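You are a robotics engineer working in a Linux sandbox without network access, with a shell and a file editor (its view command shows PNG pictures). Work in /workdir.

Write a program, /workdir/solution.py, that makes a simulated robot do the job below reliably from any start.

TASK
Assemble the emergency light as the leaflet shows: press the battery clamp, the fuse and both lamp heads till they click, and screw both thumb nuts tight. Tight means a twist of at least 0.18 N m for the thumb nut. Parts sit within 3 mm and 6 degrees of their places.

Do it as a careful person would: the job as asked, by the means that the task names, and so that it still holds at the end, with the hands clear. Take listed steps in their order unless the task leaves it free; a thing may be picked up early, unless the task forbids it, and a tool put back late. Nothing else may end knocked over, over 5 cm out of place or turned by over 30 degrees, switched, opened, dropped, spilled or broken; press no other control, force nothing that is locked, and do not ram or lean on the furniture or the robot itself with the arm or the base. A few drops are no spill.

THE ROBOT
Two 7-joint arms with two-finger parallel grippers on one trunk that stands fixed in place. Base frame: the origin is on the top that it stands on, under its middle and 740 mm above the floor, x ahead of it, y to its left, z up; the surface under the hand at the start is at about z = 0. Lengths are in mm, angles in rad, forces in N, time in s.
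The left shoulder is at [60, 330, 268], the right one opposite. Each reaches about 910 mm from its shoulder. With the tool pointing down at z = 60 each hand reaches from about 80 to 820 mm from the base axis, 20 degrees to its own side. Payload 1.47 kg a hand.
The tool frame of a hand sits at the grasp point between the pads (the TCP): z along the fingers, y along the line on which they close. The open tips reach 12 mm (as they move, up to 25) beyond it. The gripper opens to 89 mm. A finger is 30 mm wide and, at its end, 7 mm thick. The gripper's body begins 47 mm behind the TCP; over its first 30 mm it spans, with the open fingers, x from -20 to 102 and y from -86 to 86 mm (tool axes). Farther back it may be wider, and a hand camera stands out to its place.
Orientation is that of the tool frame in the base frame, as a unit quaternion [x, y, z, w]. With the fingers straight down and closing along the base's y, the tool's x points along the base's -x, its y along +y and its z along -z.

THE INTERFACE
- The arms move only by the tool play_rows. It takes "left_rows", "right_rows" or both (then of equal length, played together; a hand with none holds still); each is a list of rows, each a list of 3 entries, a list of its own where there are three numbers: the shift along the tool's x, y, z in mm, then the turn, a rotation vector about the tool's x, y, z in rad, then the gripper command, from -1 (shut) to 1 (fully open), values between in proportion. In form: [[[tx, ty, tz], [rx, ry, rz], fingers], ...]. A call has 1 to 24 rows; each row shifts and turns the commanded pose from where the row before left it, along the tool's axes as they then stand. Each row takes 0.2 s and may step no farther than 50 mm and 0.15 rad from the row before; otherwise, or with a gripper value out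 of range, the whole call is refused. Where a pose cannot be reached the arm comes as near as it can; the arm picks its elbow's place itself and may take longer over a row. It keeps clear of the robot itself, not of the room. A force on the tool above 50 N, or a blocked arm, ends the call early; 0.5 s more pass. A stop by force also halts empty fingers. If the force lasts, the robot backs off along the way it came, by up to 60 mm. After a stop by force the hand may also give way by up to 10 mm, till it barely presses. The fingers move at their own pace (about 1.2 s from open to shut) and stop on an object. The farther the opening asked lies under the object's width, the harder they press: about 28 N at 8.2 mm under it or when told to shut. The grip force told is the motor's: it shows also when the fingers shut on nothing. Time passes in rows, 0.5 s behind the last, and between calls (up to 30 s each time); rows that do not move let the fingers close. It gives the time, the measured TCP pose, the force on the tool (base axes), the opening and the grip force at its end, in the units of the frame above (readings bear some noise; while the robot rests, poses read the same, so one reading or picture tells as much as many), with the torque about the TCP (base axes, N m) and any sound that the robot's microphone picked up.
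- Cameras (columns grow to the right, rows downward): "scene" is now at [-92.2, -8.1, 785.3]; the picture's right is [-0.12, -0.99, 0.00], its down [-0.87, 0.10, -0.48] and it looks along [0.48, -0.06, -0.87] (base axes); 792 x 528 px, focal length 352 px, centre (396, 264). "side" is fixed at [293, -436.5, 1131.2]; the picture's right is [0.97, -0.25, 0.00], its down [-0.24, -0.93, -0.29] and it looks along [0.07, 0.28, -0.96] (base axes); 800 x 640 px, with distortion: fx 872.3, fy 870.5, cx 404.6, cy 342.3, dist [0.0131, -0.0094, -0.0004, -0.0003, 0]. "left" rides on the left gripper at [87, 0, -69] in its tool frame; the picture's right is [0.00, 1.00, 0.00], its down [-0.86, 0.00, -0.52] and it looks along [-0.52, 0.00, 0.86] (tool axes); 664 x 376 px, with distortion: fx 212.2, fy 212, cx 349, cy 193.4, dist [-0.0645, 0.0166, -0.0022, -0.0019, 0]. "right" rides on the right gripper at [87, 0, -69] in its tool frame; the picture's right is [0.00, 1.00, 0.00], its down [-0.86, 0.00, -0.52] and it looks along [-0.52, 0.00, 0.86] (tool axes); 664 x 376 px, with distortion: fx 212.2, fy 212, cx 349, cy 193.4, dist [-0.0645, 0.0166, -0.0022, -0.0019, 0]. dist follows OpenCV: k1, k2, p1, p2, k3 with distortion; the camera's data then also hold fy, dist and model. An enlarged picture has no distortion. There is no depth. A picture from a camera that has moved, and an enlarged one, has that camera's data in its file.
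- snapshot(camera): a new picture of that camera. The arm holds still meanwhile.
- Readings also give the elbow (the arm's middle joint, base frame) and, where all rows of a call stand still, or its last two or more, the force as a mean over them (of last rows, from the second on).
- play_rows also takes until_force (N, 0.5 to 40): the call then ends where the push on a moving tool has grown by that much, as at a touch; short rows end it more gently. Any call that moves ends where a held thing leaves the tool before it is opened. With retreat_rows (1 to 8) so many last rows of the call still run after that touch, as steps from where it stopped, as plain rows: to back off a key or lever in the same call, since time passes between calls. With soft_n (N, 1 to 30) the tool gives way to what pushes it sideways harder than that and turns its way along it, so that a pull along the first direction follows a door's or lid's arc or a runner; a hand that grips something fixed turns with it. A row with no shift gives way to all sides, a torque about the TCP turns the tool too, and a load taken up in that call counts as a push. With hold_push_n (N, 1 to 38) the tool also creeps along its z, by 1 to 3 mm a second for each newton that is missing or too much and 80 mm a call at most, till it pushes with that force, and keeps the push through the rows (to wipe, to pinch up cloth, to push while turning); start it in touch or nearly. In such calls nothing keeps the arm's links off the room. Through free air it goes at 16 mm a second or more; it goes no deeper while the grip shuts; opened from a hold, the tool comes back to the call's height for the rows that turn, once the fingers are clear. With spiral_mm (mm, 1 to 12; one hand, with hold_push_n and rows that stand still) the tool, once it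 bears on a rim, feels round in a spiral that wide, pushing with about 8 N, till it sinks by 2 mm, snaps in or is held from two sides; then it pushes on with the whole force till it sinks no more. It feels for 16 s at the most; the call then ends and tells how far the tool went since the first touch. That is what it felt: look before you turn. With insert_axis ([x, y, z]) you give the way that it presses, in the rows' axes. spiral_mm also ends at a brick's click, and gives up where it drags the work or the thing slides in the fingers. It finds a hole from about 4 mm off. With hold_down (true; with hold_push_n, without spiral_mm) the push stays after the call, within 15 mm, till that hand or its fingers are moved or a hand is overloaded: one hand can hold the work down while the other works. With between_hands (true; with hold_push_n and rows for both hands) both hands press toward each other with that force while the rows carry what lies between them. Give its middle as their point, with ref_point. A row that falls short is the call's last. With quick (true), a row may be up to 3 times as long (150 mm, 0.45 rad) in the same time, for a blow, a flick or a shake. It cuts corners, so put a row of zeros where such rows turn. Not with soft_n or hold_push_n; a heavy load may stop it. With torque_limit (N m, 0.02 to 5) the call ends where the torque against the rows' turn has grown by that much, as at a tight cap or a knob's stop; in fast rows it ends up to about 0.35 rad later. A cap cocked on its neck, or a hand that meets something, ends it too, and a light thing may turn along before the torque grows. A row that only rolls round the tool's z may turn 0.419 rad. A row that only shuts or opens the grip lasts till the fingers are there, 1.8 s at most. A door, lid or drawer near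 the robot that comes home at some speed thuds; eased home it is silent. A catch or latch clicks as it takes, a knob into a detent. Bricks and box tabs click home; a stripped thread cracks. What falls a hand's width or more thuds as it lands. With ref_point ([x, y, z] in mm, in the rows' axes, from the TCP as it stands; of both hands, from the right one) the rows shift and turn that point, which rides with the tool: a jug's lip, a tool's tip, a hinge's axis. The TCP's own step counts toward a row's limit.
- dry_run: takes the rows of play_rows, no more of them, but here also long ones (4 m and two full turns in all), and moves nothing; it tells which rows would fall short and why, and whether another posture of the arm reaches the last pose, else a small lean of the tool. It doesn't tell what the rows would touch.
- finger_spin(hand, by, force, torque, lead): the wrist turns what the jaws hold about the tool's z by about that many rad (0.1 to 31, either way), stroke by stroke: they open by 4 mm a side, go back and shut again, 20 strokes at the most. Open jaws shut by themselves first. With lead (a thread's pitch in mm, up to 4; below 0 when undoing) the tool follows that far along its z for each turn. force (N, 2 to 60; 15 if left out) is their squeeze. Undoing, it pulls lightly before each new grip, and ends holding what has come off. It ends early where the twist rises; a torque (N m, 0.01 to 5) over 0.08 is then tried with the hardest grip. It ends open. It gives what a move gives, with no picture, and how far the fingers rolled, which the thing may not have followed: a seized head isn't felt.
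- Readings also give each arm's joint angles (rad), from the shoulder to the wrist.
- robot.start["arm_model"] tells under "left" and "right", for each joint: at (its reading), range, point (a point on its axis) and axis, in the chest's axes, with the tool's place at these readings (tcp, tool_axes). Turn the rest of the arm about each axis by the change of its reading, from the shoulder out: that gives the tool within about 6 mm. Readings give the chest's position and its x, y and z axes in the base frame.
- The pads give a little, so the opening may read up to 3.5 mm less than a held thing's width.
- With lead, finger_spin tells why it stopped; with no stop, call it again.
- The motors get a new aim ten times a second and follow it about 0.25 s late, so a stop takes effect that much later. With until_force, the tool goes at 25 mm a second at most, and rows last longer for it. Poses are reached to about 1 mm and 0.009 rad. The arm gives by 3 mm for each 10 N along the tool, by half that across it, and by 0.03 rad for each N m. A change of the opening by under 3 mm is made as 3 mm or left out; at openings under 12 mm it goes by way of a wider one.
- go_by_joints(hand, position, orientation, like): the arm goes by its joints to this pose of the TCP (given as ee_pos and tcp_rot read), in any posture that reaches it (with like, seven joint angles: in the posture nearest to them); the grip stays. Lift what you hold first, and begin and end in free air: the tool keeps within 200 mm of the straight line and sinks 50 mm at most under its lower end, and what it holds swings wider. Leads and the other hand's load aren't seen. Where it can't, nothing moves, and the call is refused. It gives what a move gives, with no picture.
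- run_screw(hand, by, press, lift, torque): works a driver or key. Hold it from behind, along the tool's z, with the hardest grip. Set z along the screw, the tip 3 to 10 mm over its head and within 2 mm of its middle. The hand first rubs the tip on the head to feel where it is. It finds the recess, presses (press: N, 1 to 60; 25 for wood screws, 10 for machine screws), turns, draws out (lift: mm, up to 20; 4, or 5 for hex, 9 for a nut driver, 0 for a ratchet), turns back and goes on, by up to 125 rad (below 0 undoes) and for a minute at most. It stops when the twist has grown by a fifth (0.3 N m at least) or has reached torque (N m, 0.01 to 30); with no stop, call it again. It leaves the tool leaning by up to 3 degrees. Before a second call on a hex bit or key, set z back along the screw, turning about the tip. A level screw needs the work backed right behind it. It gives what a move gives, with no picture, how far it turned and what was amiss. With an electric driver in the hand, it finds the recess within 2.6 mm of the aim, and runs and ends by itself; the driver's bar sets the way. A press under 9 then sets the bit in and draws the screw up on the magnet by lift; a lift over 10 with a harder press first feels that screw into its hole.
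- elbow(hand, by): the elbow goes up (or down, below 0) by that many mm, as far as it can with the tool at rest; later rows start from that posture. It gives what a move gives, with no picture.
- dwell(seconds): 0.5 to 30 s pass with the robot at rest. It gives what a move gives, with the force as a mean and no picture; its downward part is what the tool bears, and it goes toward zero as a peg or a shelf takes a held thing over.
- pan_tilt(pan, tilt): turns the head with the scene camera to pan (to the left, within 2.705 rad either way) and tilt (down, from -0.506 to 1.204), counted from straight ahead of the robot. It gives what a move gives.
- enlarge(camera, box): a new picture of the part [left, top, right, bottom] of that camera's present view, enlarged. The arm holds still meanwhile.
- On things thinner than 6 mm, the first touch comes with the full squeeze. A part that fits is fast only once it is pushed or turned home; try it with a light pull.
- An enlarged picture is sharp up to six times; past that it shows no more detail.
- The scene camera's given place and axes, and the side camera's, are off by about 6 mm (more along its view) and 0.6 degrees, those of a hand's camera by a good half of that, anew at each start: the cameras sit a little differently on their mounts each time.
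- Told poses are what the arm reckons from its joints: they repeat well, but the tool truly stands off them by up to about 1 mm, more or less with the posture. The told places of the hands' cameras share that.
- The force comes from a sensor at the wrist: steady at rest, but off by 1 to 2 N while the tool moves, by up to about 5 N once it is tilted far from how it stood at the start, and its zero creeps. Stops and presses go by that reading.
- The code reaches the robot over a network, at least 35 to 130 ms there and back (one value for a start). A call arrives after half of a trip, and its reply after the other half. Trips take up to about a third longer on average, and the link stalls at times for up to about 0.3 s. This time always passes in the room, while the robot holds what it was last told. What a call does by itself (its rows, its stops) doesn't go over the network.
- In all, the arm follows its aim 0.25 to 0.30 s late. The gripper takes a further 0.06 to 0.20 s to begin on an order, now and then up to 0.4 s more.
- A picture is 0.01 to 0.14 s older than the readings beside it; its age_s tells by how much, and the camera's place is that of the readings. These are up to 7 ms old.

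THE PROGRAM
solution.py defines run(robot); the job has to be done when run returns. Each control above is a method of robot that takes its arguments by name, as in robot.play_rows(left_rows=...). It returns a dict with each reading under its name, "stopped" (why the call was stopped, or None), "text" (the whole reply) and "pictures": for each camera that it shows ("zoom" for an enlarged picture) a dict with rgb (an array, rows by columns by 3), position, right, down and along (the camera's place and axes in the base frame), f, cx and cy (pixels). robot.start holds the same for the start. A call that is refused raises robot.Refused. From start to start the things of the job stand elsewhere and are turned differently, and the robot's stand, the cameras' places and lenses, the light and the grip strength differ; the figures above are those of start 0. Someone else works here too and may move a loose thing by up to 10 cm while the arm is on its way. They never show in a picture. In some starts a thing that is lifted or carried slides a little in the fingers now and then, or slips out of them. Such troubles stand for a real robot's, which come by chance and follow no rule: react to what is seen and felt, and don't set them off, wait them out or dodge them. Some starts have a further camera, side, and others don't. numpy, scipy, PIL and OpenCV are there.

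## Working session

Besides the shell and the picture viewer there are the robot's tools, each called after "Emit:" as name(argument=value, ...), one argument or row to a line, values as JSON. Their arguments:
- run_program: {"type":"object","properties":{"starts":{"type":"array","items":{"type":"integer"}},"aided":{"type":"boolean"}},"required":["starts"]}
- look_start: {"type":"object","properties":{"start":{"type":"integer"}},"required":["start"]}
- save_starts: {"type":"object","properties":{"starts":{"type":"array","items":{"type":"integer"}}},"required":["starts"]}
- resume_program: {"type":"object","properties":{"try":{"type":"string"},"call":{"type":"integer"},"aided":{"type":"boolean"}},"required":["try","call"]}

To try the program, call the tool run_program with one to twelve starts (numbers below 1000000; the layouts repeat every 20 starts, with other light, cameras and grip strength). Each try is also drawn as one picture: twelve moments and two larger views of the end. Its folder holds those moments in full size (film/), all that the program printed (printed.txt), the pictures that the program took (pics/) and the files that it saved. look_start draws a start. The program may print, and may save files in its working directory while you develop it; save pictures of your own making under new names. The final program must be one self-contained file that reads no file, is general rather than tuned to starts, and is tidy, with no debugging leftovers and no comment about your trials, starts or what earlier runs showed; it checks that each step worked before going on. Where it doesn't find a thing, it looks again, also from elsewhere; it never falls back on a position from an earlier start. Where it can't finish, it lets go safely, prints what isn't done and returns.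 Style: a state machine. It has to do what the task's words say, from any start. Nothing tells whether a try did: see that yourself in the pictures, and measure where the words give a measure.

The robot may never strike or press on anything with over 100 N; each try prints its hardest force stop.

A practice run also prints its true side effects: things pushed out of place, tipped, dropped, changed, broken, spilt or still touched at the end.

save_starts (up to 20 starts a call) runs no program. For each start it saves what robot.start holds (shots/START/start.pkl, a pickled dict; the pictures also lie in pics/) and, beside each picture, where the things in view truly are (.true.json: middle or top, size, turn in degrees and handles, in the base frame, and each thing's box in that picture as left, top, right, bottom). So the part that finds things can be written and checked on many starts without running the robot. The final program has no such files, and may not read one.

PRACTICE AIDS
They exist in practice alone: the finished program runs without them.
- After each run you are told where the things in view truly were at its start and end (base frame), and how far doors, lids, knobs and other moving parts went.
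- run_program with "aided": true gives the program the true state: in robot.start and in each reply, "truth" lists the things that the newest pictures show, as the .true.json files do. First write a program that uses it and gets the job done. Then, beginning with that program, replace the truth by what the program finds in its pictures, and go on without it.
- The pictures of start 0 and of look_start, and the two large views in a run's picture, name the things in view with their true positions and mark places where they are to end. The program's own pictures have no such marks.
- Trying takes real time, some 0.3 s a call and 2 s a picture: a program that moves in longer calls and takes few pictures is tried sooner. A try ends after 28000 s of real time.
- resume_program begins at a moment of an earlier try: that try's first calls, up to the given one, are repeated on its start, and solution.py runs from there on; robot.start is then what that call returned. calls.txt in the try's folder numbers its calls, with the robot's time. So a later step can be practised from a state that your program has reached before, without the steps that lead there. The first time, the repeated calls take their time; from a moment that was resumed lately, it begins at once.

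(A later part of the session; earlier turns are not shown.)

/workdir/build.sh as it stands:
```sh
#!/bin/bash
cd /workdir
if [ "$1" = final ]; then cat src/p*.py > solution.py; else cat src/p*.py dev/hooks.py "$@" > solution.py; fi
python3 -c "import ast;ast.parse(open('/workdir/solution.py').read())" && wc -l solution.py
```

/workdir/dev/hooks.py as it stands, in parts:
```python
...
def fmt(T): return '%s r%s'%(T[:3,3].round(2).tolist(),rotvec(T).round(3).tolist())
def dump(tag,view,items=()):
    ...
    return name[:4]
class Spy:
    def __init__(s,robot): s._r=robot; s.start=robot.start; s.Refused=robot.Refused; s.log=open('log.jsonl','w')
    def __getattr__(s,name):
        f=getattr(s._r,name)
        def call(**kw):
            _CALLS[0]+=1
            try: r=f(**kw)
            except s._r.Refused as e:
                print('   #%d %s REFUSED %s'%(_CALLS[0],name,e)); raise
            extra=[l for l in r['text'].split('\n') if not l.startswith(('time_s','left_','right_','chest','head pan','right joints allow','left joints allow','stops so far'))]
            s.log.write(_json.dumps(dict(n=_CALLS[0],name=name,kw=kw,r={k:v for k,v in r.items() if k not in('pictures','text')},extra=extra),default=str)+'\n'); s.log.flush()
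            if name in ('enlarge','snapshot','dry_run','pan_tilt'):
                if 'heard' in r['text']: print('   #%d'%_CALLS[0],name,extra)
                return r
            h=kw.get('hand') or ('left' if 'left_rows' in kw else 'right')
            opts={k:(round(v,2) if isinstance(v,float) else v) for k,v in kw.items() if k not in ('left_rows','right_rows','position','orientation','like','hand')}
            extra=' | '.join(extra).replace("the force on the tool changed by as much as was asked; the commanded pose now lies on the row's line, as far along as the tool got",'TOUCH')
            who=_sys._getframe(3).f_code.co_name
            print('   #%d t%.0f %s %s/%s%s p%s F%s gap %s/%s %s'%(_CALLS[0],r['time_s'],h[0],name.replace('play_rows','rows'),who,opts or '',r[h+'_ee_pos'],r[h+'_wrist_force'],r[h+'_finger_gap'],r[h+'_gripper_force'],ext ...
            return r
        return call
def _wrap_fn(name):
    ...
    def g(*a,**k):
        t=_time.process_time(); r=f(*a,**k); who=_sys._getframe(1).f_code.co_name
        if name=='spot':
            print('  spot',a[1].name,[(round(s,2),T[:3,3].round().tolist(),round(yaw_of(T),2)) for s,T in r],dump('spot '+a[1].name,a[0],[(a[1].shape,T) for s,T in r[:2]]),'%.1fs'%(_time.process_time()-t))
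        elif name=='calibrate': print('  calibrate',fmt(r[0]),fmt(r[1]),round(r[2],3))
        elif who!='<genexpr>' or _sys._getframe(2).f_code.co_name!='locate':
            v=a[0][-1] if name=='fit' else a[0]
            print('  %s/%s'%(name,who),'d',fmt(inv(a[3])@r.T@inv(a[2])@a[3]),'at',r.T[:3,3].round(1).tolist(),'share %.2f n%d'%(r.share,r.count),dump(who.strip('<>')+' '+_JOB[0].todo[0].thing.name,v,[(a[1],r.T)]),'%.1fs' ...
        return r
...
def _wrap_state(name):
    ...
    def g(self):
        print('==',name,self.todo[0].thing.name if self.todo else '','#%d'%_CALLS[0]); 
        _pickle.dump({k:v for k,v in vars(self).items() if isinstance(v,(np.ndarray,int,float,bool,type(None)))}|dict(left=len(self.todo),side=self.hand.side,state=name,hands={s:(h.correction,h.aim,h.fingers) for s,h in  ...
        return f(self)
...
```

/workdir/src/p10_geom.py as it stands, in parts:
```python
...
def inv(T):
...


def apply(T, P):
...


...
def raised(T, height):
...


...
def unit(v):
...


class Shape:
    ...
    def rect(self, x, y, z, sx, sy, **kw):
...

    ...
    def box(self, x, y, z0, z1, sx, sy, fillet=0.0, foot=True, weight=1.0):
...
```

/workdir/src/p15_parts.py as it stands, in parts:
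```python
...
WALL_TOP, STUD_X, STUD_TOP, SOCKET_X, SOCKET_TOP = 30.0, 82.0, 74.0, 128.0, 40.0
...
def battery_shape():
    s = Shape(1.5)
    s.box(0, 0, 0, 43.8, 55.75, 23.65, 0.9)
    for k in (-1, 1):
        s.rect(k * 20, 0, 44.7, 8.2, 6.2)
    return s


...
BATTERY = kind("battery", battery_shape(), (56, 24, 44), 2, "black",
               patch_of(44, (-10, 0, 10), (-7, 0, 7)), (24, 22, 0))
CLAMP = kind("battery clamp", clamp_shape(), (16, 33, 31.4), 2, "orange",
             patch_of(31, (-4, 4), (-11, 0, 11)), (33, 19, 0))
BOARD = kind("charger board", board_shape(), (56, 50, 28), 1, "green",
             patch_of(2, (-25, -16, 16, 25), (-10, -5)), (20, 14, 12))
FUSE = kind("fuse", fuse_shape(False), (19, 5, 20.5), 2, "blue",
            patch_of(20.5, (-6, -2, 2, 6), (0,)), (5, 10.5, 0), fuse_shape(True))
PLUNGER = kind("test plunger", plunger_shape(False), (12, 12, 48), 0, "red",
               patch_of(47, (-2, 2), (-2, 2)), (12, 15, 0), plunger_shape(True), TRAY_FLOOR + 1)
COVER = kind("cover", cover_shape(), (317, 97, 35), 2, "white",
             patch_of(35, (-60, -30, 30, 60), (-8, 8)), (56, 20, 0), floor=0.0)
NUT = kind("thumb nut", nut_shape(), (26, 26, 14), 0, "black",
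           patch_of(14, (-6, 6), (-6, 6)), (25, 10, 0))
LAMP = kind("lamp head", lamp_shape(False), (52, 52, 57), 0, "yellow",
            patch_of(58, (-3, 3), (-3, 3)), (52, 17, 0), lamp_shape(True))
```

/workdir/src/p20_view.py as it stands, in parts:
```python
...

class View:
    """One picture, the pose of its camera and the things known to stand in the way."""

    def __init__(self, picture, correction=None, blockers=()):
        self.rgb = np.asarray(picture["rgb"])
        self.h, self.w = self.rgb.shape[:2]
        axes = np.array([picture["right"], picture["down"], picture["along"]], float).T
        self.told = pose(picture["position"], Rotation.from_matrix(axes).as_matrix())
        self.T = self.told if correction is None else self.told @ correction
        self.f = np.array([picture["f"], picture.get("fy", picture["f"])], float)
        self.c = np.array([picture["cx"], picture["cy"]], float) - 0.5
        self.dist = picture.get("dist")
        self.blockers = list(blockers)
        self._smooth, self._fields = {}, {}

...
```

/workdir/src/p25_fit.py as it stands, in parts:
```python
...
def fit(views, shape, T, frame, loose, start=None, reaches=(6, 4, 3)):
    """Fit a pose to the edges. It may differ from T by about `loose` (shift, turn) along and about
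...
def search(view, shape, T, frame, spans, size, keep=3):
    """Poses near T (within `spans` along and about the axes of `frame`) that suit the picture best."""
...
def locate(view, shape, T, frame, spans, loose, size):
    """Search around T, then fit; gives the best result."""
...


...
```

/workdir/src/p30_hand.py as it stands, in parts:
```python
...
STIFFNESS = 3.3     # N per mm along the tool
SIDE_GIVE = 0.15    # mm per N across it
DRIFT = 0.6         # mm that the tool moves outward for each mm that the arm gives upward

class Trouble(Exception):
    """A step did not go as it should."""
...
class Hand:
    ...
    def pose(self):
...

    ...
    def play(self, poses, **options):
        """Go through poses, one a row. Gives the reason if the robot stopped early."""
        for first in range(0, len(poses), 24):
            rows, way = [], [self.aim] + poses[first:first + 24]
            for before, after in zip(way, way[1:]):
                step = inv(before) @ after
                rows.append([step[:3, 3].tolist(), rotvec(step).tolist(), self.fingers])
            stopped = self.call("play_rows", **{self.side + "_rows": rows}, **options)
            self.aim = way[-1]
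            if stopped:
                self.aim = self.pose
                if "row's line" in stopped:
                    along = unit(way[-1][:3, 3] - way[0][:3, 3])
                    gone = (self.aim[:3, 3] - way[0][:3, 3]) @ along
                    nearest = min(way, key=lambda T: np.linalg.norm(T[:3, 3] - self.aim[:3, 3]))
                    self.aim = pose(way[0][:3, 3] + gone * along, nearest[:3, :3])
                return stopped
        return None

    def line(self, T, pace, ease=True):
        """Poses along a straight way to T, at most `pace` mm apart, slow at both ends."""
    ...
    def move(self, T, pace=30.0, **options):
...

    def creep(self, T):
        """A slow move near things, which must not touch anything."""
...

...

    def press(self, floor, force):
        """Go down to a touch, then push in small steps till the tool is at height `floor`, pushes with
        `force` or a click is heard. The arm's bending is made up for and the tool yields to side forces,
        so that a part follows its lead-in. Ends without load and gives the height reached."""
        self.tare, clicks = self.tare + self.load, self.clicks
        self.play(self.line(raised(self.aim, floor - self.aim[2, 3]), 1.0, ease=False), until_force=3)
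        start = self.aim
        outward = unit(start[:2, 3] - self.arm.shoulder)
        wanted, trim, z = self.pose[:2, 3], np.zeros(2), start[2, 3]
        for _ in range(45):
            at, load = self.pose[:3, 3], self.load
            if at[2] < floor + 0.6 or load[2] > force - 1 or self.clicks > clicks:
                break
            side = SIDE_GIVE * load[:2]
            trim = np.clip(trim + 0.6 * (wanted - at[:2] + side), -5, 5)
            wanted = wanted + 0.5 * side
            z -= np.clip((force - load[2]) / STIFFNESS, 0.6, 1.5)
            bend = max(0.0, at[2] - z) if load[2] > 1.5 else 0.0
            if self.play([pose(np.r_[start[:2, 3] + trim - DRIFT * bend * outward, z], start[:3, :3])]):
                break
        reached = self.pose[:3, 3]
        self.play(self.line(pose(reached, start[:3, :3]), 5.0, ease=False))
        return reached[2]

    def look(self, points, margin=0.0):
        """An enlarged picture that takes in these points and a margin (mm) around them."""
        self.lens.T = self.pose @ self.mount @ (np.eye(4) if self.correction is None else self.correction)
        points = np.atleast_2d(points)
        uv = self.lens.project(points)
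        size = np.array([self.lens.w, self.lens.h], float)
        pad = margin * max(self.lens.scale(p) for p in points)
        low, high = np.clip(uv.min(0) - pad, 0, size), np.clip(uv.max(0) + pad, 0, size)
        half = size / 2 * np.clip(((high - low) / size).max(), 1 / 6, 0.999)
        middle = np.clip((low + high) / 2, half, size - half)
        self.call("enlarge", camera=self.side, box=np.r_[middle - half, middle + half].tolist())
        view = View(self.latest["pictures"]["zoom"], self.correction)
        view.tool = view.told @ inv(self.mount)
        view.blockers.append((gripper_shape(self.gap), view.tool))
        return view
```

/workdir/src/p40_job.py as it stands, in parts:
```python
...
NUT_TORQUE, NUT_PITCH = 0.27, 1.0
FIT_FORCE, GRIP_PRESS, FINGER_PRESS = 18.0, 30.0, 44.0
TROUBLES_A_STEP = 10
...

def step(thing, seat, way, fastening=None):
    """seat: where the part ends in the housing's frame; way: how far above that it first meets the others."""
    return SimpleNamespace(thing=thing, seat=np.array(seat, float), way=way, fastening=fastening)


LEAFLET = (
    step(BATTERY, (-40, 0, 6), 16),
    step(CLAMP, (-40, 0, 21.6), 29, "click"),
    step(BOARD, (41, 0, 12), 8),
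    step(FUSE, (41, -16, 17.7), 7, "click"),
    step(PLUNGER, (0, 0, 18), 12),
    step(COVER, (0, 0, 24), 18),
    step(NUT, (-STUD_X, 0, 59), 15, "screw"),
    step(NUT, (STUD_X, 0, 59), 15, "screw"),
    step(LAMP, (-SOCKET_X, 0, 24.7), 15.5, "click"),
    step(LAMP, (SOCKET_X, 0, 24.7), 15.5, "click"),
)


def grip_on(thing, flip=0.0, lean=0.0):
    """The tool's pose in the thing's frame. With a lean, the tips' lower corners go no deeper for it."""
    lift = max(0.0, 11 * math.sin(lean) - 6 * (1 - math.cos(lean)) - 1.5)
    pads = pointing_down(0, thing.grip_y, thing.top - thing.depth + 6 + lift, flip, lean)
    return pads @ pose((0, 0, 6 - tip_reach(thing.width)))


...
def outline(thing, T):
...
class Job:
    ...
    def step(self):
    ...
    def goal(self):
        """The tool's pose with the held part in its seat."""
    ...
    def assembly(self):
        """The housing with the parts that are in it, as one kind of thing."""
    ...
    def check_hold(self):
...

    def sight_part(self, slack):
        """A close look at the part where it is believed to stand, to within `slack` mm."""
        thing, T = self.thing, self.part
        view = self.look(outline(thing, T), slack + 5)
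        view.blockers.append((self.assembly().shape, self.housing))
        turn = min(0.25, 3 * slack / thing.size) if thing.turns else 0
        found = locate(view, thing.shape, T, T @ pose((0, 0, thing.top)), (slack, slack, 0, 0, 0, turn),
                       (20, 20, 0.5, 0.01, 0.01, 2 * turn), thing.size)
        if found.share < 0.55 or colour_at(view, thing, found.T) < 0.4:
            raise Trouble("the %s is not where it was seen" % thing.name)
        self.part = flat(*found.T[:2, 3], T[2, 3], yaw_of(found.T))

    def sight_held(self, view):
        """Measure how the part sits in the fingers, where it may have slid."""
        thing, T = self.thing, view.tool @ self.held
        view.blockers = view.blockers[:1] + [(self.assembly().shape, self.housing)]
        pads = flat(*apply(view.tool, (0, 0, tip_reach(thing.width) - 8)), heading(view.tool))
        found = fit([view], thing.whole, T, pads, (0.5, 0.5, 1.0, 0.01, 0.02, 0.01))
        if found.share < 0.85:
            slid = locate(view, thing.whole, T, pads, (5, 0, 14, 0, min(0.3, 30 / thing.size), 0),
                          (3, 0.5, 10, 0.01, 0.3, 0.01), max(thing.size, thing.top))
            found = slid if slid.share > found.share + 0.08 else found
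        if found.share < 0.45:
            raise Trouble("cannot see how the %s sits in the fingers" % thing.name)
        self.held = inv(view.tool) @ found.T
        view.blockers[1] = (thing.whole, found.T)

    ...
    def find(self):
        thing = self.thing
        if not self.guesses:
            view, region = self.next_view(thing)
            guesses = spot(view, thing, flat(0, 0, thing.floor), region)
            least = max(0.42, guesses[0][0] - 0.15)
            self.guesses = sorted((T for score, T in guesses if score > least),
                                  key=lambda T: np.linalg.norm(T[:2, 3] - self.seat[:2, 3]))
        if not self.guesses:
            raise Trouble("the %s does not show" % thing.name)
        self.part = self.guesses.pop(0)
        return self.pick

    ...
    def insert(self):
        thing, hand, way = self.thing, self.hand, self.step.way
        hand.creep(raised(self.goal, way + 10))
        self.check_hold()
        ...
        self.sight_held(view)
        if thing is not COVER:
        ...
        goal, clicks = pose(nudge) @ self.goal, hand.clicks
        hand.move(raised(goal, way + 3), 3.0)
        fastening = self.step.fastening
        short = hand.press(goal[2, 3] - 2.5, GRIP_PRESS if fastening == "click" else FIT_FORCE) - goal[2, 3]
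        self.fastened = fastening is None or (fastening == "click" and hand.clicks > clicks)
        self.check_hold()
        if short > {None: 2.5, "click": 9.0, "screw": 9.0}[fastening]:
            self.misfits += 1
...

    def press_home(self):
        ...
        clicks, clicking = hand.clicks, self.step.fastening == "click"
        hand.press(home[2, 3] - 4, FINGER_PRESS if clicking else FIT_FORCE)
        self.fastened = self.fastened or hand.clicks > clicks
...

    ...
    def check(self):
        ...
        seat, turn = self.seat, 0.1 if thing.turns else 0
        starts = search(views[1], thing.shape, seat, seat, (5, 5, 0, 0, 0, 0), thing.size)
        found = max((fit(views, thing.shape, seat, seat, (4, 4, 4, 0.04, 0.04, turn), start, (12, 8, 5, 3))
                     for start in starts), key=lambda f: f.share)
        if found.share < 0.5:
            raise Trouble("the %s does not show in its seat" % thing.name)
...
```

View /workdir/tmp/s.png

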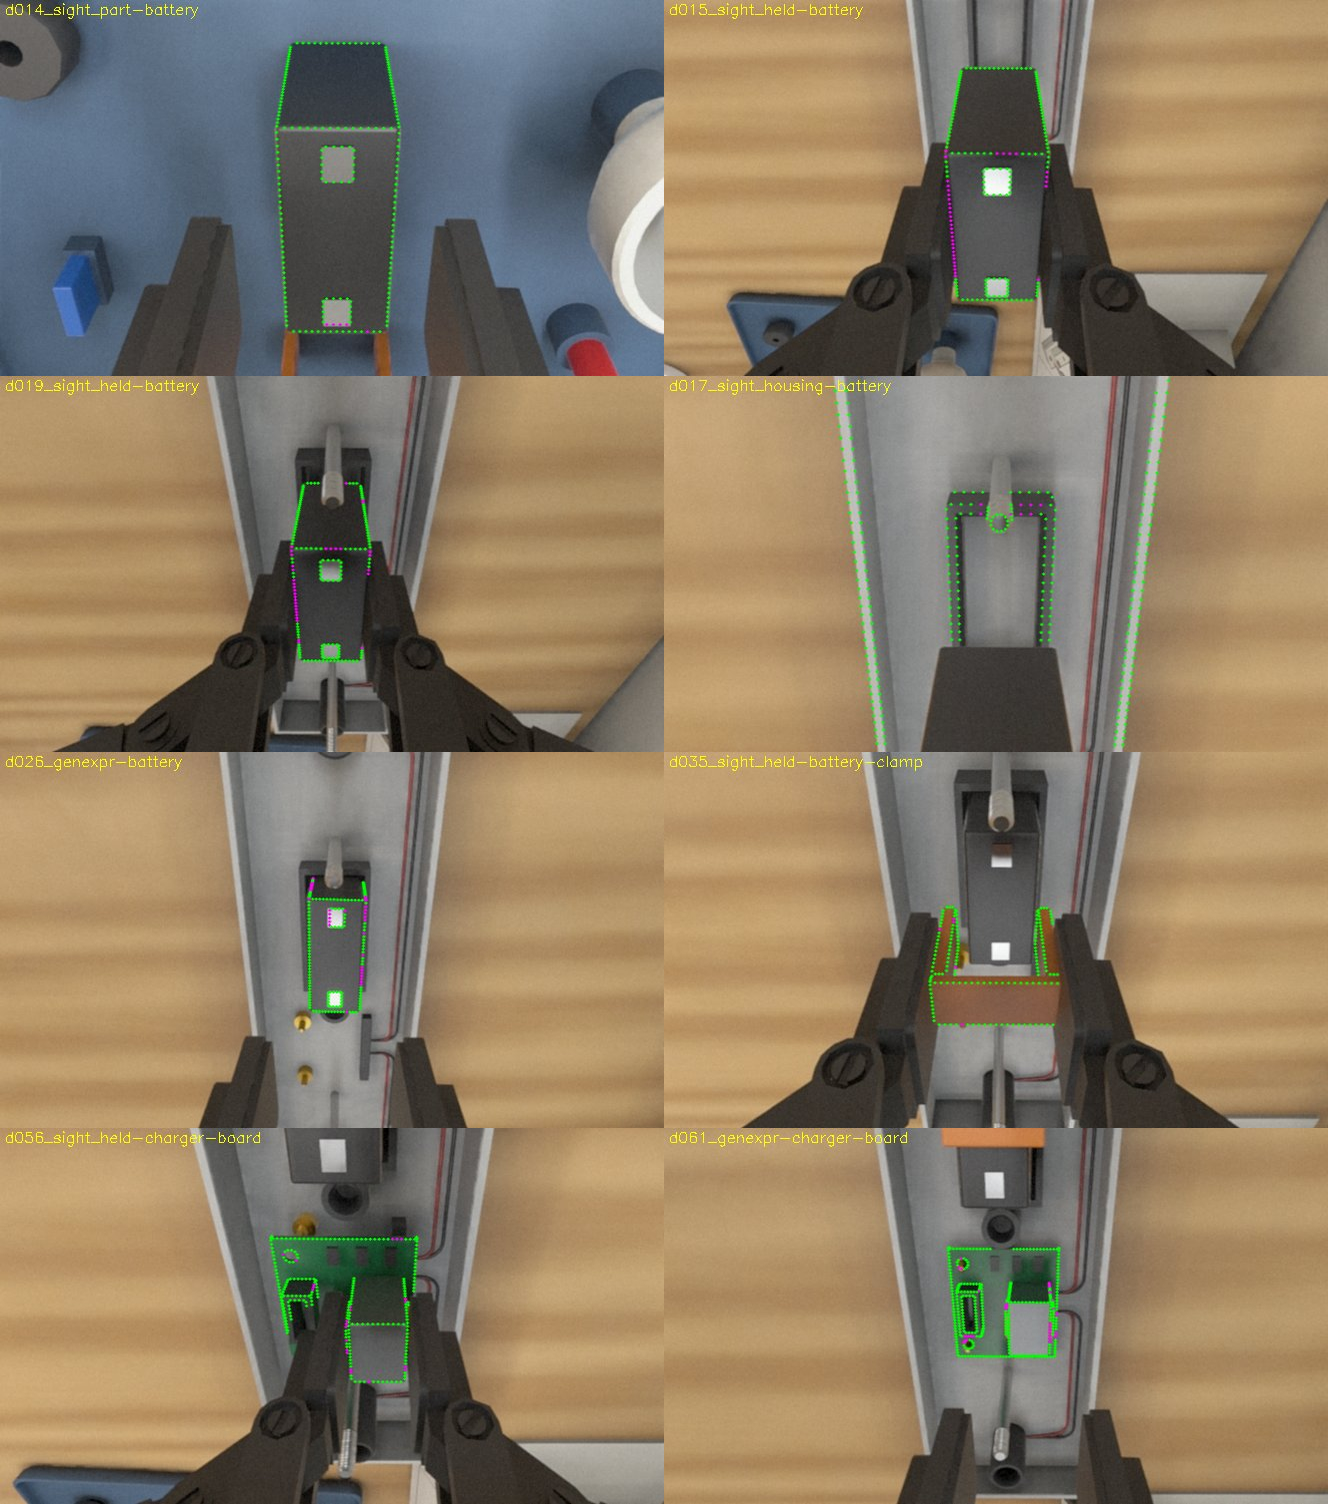

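```bash
cd /workdir; python3 - <<'E'
import re
def sub(f,a,b):
    s=open(f).read(); assert s.count(a)==1,(f,a,s.count(a)); open(f,'w').write(s.replace(a,b))
f='src/p15_parts.py'
sub(f,'''    s.box(0, 0, 0, 43.8, 55.75, 23.65, 0.9)
    for k in (-1, 1):
        s.rect(k * 20, 0, 44.7, 8.2, 6.2)''','''    s.box(0, 0, 0, 43.8, 55.75, 23.65, 0.9, weight=0.7)
    for k in (-1, 1):
        s.rect(k * 20, 0, 44.7, 8.2, 6.2, weight=2.5)''')
f='src/p30_hand.py'
s=open(f).read()
a=s.index('    def press(self'); b=s.index('    def look(self')
s=s[:a]+'''    def press(self, home, depth, force, near):
        """Go down in small steps toward the pose `home`, and up to `depth` mm past it, till the tool pushes
        with `force` or a click is heard. More than `near` mm above home it pushes only lightly. The arm's
        bending is made up for and the tool yields to side forces, so that a part follows its lead-in.
        Ends without load and gives the height above home that it reached."""
        self.tare, clicks = self.tare + self.load, self.clicks
        outward = unit(home[:2, 3] - self.arm.shoulder)
        wanted, trim, z = home[:2, 3], self.aim[:2, 3] - home[:2, 3], self.aim[2, 3]
        for _ in range(70):
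            at, load = self.pose[:3, 3], self.load
            height = at[2] - home[2, 3]
            most = force if height < near else min(force, LIGHT_PUSH)
            if height < -depth or load[2] > most - 1 or self.clicks > clicks:
                break
            side = SIDE_GIVE * load[:2] * (np.linalg.norm(load[:2]) > 1.0)
            trim = np.clip(trim + 0.5 * (wanted - at[:2] + side), -5, 5)
            wanted = wanted + 0.5 * side
            z -= np.clip((most - load[2]) / STIFFNESS, 0.8, 2.0 if load[2] > 5 else 1.5)
            bend = max(0.0, at[2] - z) if load[2] > 2.0 else 0.0
            if self.play([pose(np.r_[home[:2, 3] + trim - DRIFT * bend * outward, z], home[:3, :3])]):
                break
        reached = self.pose[:3, 3]
        self.play(self.line(pose(reached, home[:3, :3]), 5.0, ease=False))
        return reached[2] - home[2, 3]

'''+s[b:]
open(f,'w').write(s)
sub(f,'DRIFT = 0.6 ','LIGHT_PUSH = 9.0\nDRIFT = 0.6 ')
sub(f,'''        view = View(self.latest["pictures"]["zoom"], self.correction)
        view.tool = view.told @ inv(self.mount)
''','''        picture = self.latest["pictures"]["zoom"]
        tool = pose(self.pose[:3, 3], camera_axes(picture) @ self.mount[:3, :3].T)
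        view = View(dict(picture, position=apply(tool, self.mount[:3, 3])), self.correction)
        view.tool = tool
''')
sub(f,'''        if stopped:
            raise Trouble(stopped)

    def set_gap''','''        if stopped:
            raise Trouble(stopped)
        self.play([T])

    def set_gap''')
f='src/p20_view.py'
sub(f,'''        axes = np.array([picture["right"], picture["down"], picture["along"]], float).T
        self.told = pose(picture["position"], Rotation.from_matrix(axes).as_matrix())
''','''        self.told = pose(picture["position"], camera_axes(picture))
''')
sub(f,'class View:','''def camera_axes(picture):
    return Rotation.from_matrix(np.array([picture["right"], picture["down"], picture["along"]], float).T).as_matrix()


class View:''')
f='src/p40_job.py'
sub(f,'FIT_FORCE, GRIP_PRESS, FINGER_PRESS = 18.0, 30.0, 44.0','FINGER_PRESS = 44.0')
sub(f,'''def step(thing, seat, way, fastening=None):
    """seat: where the part ends in the housing's frame; way: how far above that it first meets the others."""
    return SimpleNamespace(thing=thing, seat=np.array(seat, float), way=way, fastening=fastening)
''','''def step(thing, seat, way, push, fastening=None):
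    """seat: where the part ends in the housing's frame; way: how far above that it first meets the others;
    push: how hard it may be pushed in while it is held."""
    return SimpleNamespace(thing=thing, seat=np.array(seat, float), way=way, push=push, fastening=fastening)
''')
s=open(f).read()
a=s.index('LEAFLET = ('); b=s.index('def grip_on')
s=s[:a]+'''LEAFLET = (
    step(BATTERY, (-40, 0, 6), 16, 12),
    step(CLAMP, (-40, 0, 21.6), 29, 28, "click"),
    step(BOARD, (41, 0, 12), 8, 9),
    step(FUSE, (41, -16, 17.7), 7, 28, "click"),
    step(PLUNGER, (0, 0, 18), 12, 4),
    step(COVER, (0, 0, 24), 18, 12),
    step(NUT, (-STUD_X, 0, 59), 15, 5, "screw"),
    step(NUT, (STUD_X, 0, 59), 15, 5, "screw"),
    step(LAMP, (-SOCKET_X, 0, 24.7), 15.5, 24, "click"),
    step(LAMP, (SOCKET_X, 0, 24.7), 15.5, 24, "click"),
)


'''+s[b:]
open(f,'w').write(s)
sub(f,'''        hand.move(raised(goal, way + 3), 3.0)
        fastening = self.step.fastening
        short = hand.press(goal[2, 3] - 2.5, GRIP_PRESS if fastening == "click" else FIT_FORCE) - goal[2, 3]
        self.fastened = fastening is None or (fastening == "click" and hand.clicks > clicks)
        self.check_hold()
        if short > {None: 2.5, "click": 9.0, "screw": 9.0}[fastening]:''','''        hand.creep(raised(goal, way + 5))
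        fastening = self.step.fastening
        near = 9.0 if fastening else 3.0
        short = hand.press(goal, 2.5, self.step.push, near)
        self.fastened = fastening is None or (fastening == "click" and hand.clicks > clicks)
        self.check_hold()
        if short > near and hand.clicks == clicks:''')
sub(f,'hand.press(home[2, 3] - 4, FINGER_PRESS if clicking else FIT_FORCE)','hand.press(home, 4, FINGER_PRESS if clicking else 2 * self.step.push, 12)')
# tight fit only, wide one logged
sub(f,'''        if found.share < 0.85:
            slid =''','''        if found.share < 0.45:
            slid =''')
sub(f,'''    def sight_part(self, slack):
        """A close look at the part where it is believed to stand, to within `slack` mm."""
        thing, T = self.thing, self.part
        view = self.look(outline(thing, T), slack + 5)
        view.blockers.append((self.assembly().shape, self.housing))
        turn = min(0.25, 3 * slack / thing.size) if thing.turns else 0
        found = locate(view, thing.shape, T, T @ pose((0, 0, thing.top)), (slack, slack, 0, 0, 0, turn),
                       (20, 20, 0.5, 0.01, 0.01, 2 * turn), thing.size)
''','''    def sight_part(self, slack):
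        """A close look at the part where it is believed to stand, to within `slack` mm."""
        thing, T = self.thing, self.part
        view = self.look(outline(thing, T), slack + 7)
        view.blockers.append((self.assembly().shape, self.housing))
        turn, top = min(0.25, 3 * slack / thing.size) if thing.turns else 0, T @ pose((0, 0, thing.top))
        found = fit([view], thing.shape, T, top, (1, 1, 0.5, 0.01, 0.01, turn / 5))
        if slack > 2 or found.share < 0.6:
            found = locate(view, thing.shape, T, top, (slack, slack, 0, 0, 0, turn),
                           (20, 20, 0.5, 0.01, 0.01, 2 * turn), thing.size)
''')
sub(f,'''        if not self.guesses:
            raise Trouble("the %s does not show" % thing.name)
''','''            self.lookout -= bool(self.guesses) and self.troubles % 3 != 2
        if not self.guesses:
            raise Trouble("the %s does not show" % thing.name)
''')
sub(f,'''        starts = search(views[1], thing.shape, seat, seat, (5, 5, 0, 0, 0, 0), thing.size)
        found = max((fit(views, thing.shape, seat, seat, (4, 4, 4, 0.04, 0.04, turn), start, (12, 8, 5, 3))
                     for start in starts), key=lambda f: f.share)
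''','''        starts = [seat] + search(views[1], thing.shape, seat, seat, (5, 5, 0, 0, 0, 0), thing.size)
        found = max((fit(views, thing.shape, seat, seat, (4, 4, 4, 0.04, 0.04, turn), start, reaches)
                     for start in starts for reaches in ((4, 3), (12, 8, 5, 3))), key=lambda f: f.share)
''')
f='dev/hooks.py'
sub(f,'''            if name in ('enlarge','snapshot','dry_run','pan_tilt'):
''','''            if r.get('truth'): _TRUTH[0]=r['truth']; note_truth()
            if name in ('enlarge','snapshot','dry_run','pan_tilt'):
''')
sub(f,'class Spy:','''_TRUTH=[None]; _WHERE={}
def note_truth():
    j=_JOB[0]
    if j is None: return
    tr=_TRUTH[0]
    if _CALLS[0]<4: print('TRUTH',str(tr)[:600])
class Spy:''')
sub(f,"""        elif who!='<genexpr>' or _sys._getframe(2).f_code.co_name!='locate':""","""        elif who=='<genexpr>' and _sys._getframe(2).f_code.co_name=='check':
            if r.share>_BEST[0]: _BEST[:]=[r.share]; print('  fit/check d',fmt(inv(a[3])@r.T),'share %.2f n%d'%(r.share,r.count),dump('check '+_JOB[0].todo[0].thing.name,a[0][0],[(a[1],r.T)]))
        elif who!='<genexpr>' or _sys._getframe(2).f_code.co_name!='locate':""")
sub(f,"_N=[0];","_BEST=[0]; _N=[0];")
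sub(f,"        print('==',name,","        _BEST[0]=0; print('==',name,")
E
python3 -c "
import json;d=json.load(open('shots/0/pics/'+[f for f in __import__('os').listdir('shots/0/pics') if f.endswith('scene.true.json')][0]));print(json.dumps(d)[:1500])"; ./build.sh
```

```text
{"time_s": 0.0, "things": [{"name": "emergency light housing", "centre": [453.0, 46.0, 37.0], "size": [310.0, 90.0, 74.0], "yaw": -90.0, "tilt": 0, "foot_top_z": [0.0, 74.0], "box": [291, 204, 412, 250]}, {"name": "backup battery", "centre": [317.0, -316.0, 26.0], "size": [56.0, 24.0, 44.0], "yaw": -95.0, "tilt": 0, "foot_top_z": [4.0, 48.0]}, {"name": "charger board", "centre": [325.0, -227.0, 18.0], "size": [56.0, 50.0, 28.0], "yaw": -95.0, "tilt": 0, "foot_top_z": [4.0, 32.0], "box": [450, 246, 474, 268]}, {"name": "test plunger", "centre": [389.0, -393.0, 29.0], "size": [12.0, 12.0, 48.0], "yaw": -95.0, "tilt": 0, "foot_top_z": [5.0, 53.0]}, {"name": "light cover", "centre": [348.0, 282.0, 18.0], "size": [317.0, 97.0, 35.0], "yaw": 1.0, "tilt": 0, "foot_top_z": [0.0, 35.0], "box": [235, 220, 281, 338]}, {"name": "battery clamp", "centre": [311.0, -393.0, 20.0], "size": [16.0, 33.0, 32.0], "yaw": -95.0, "tilt": 0, "foot_top_z": [4.0, 36.0]}, {"name": "blade fuse", "centre": [238.0, -355.0, 14.0], "size": [19.0, 5.0, 20.0], "yaw": -95.0, "tilt": 0, "foot_top_z": [4.0, 25.0]}, {"name": "thumb nut", "centre": [251.0, -210.0, 11.0], "size": [26.0, 26.0, 14.0], "yaw": -95.0, "tilt": 0, "foot_top_z": [4.0, 18.0], "box": [457, 278, 468, 289]}, {"name": "lamp head", "centre": [403.0, -228.0, 33.0], "size": [52.0, 52.0, 57.0], "yaw": -95.0, "tilt": 0, "foot_top_z": [4.0, 61.0], "box": [448, 212, 470, 233]}, {"name": "thumb nut", "centre": [245.0, -280.0, 11.0], "size": [26.0, 26.0,
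1414 solution.py
```

```bash
cd /workdir; python3 - <<'E'
f='dev/hooks.py'
s=open(f).read()
a=s.index('def note_truth():'); b=s.index('class Spy:')
s=s[:a]+'''def note_truth():
    j=_JOB[0]
    if j is None: return
    tr=_TRUTH[0]; tr=tr['things'] if isinstance(tr,dict) else tr
    if j.held is not None and j.todo:
        mine=j.hand.pose@j.held; c=apply(mine,(0,0,j.thing.top/2))
        t=min(tr,key=lambda t:np.linalg.norm(np.array(t['centre'])-c)+(0 if j.thing.name.split()[-1] in t['name'] else 500))
        d=j.hand.pose[:3,:3].T@(np.array(t['centre'])-c)
        print('  TRUE held',t['name'],'off(tool)',d.round(1).tolist(),'tilt',t['tilt'],'SLID' if np.abs(d).max()>2.2 or t['tilt']>2 else '')
    for t in tr:
        old=_WHERE.setdefault(t['name'],[]); c=np.array(t['centre'])
        if not any(np.linalg.norm(c-o)<3 for o in old):
            if len(old)>=(2 if t['name'] in('thumb nut','lamp head') else 1) and not (j.held is not None and j.thing.name.split()[-1] in t['name']): print('  TRUE now',t['name'],t['centre'],'yaw',t['yaw'],'tilt',t['tilt'])
            old.append(c)
'''+s[b:]
s=s.replace("if r.get('truth'): _TRUTH[0]=r['truth']; note_truth()","if r.get('truth') and name in('enlarge','snapshot'): _TRUTH[0]=r['truth']; note_truth()")
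open(f,'w').write(s)
E
./build.sh
```

```text
1423 solution.py
```

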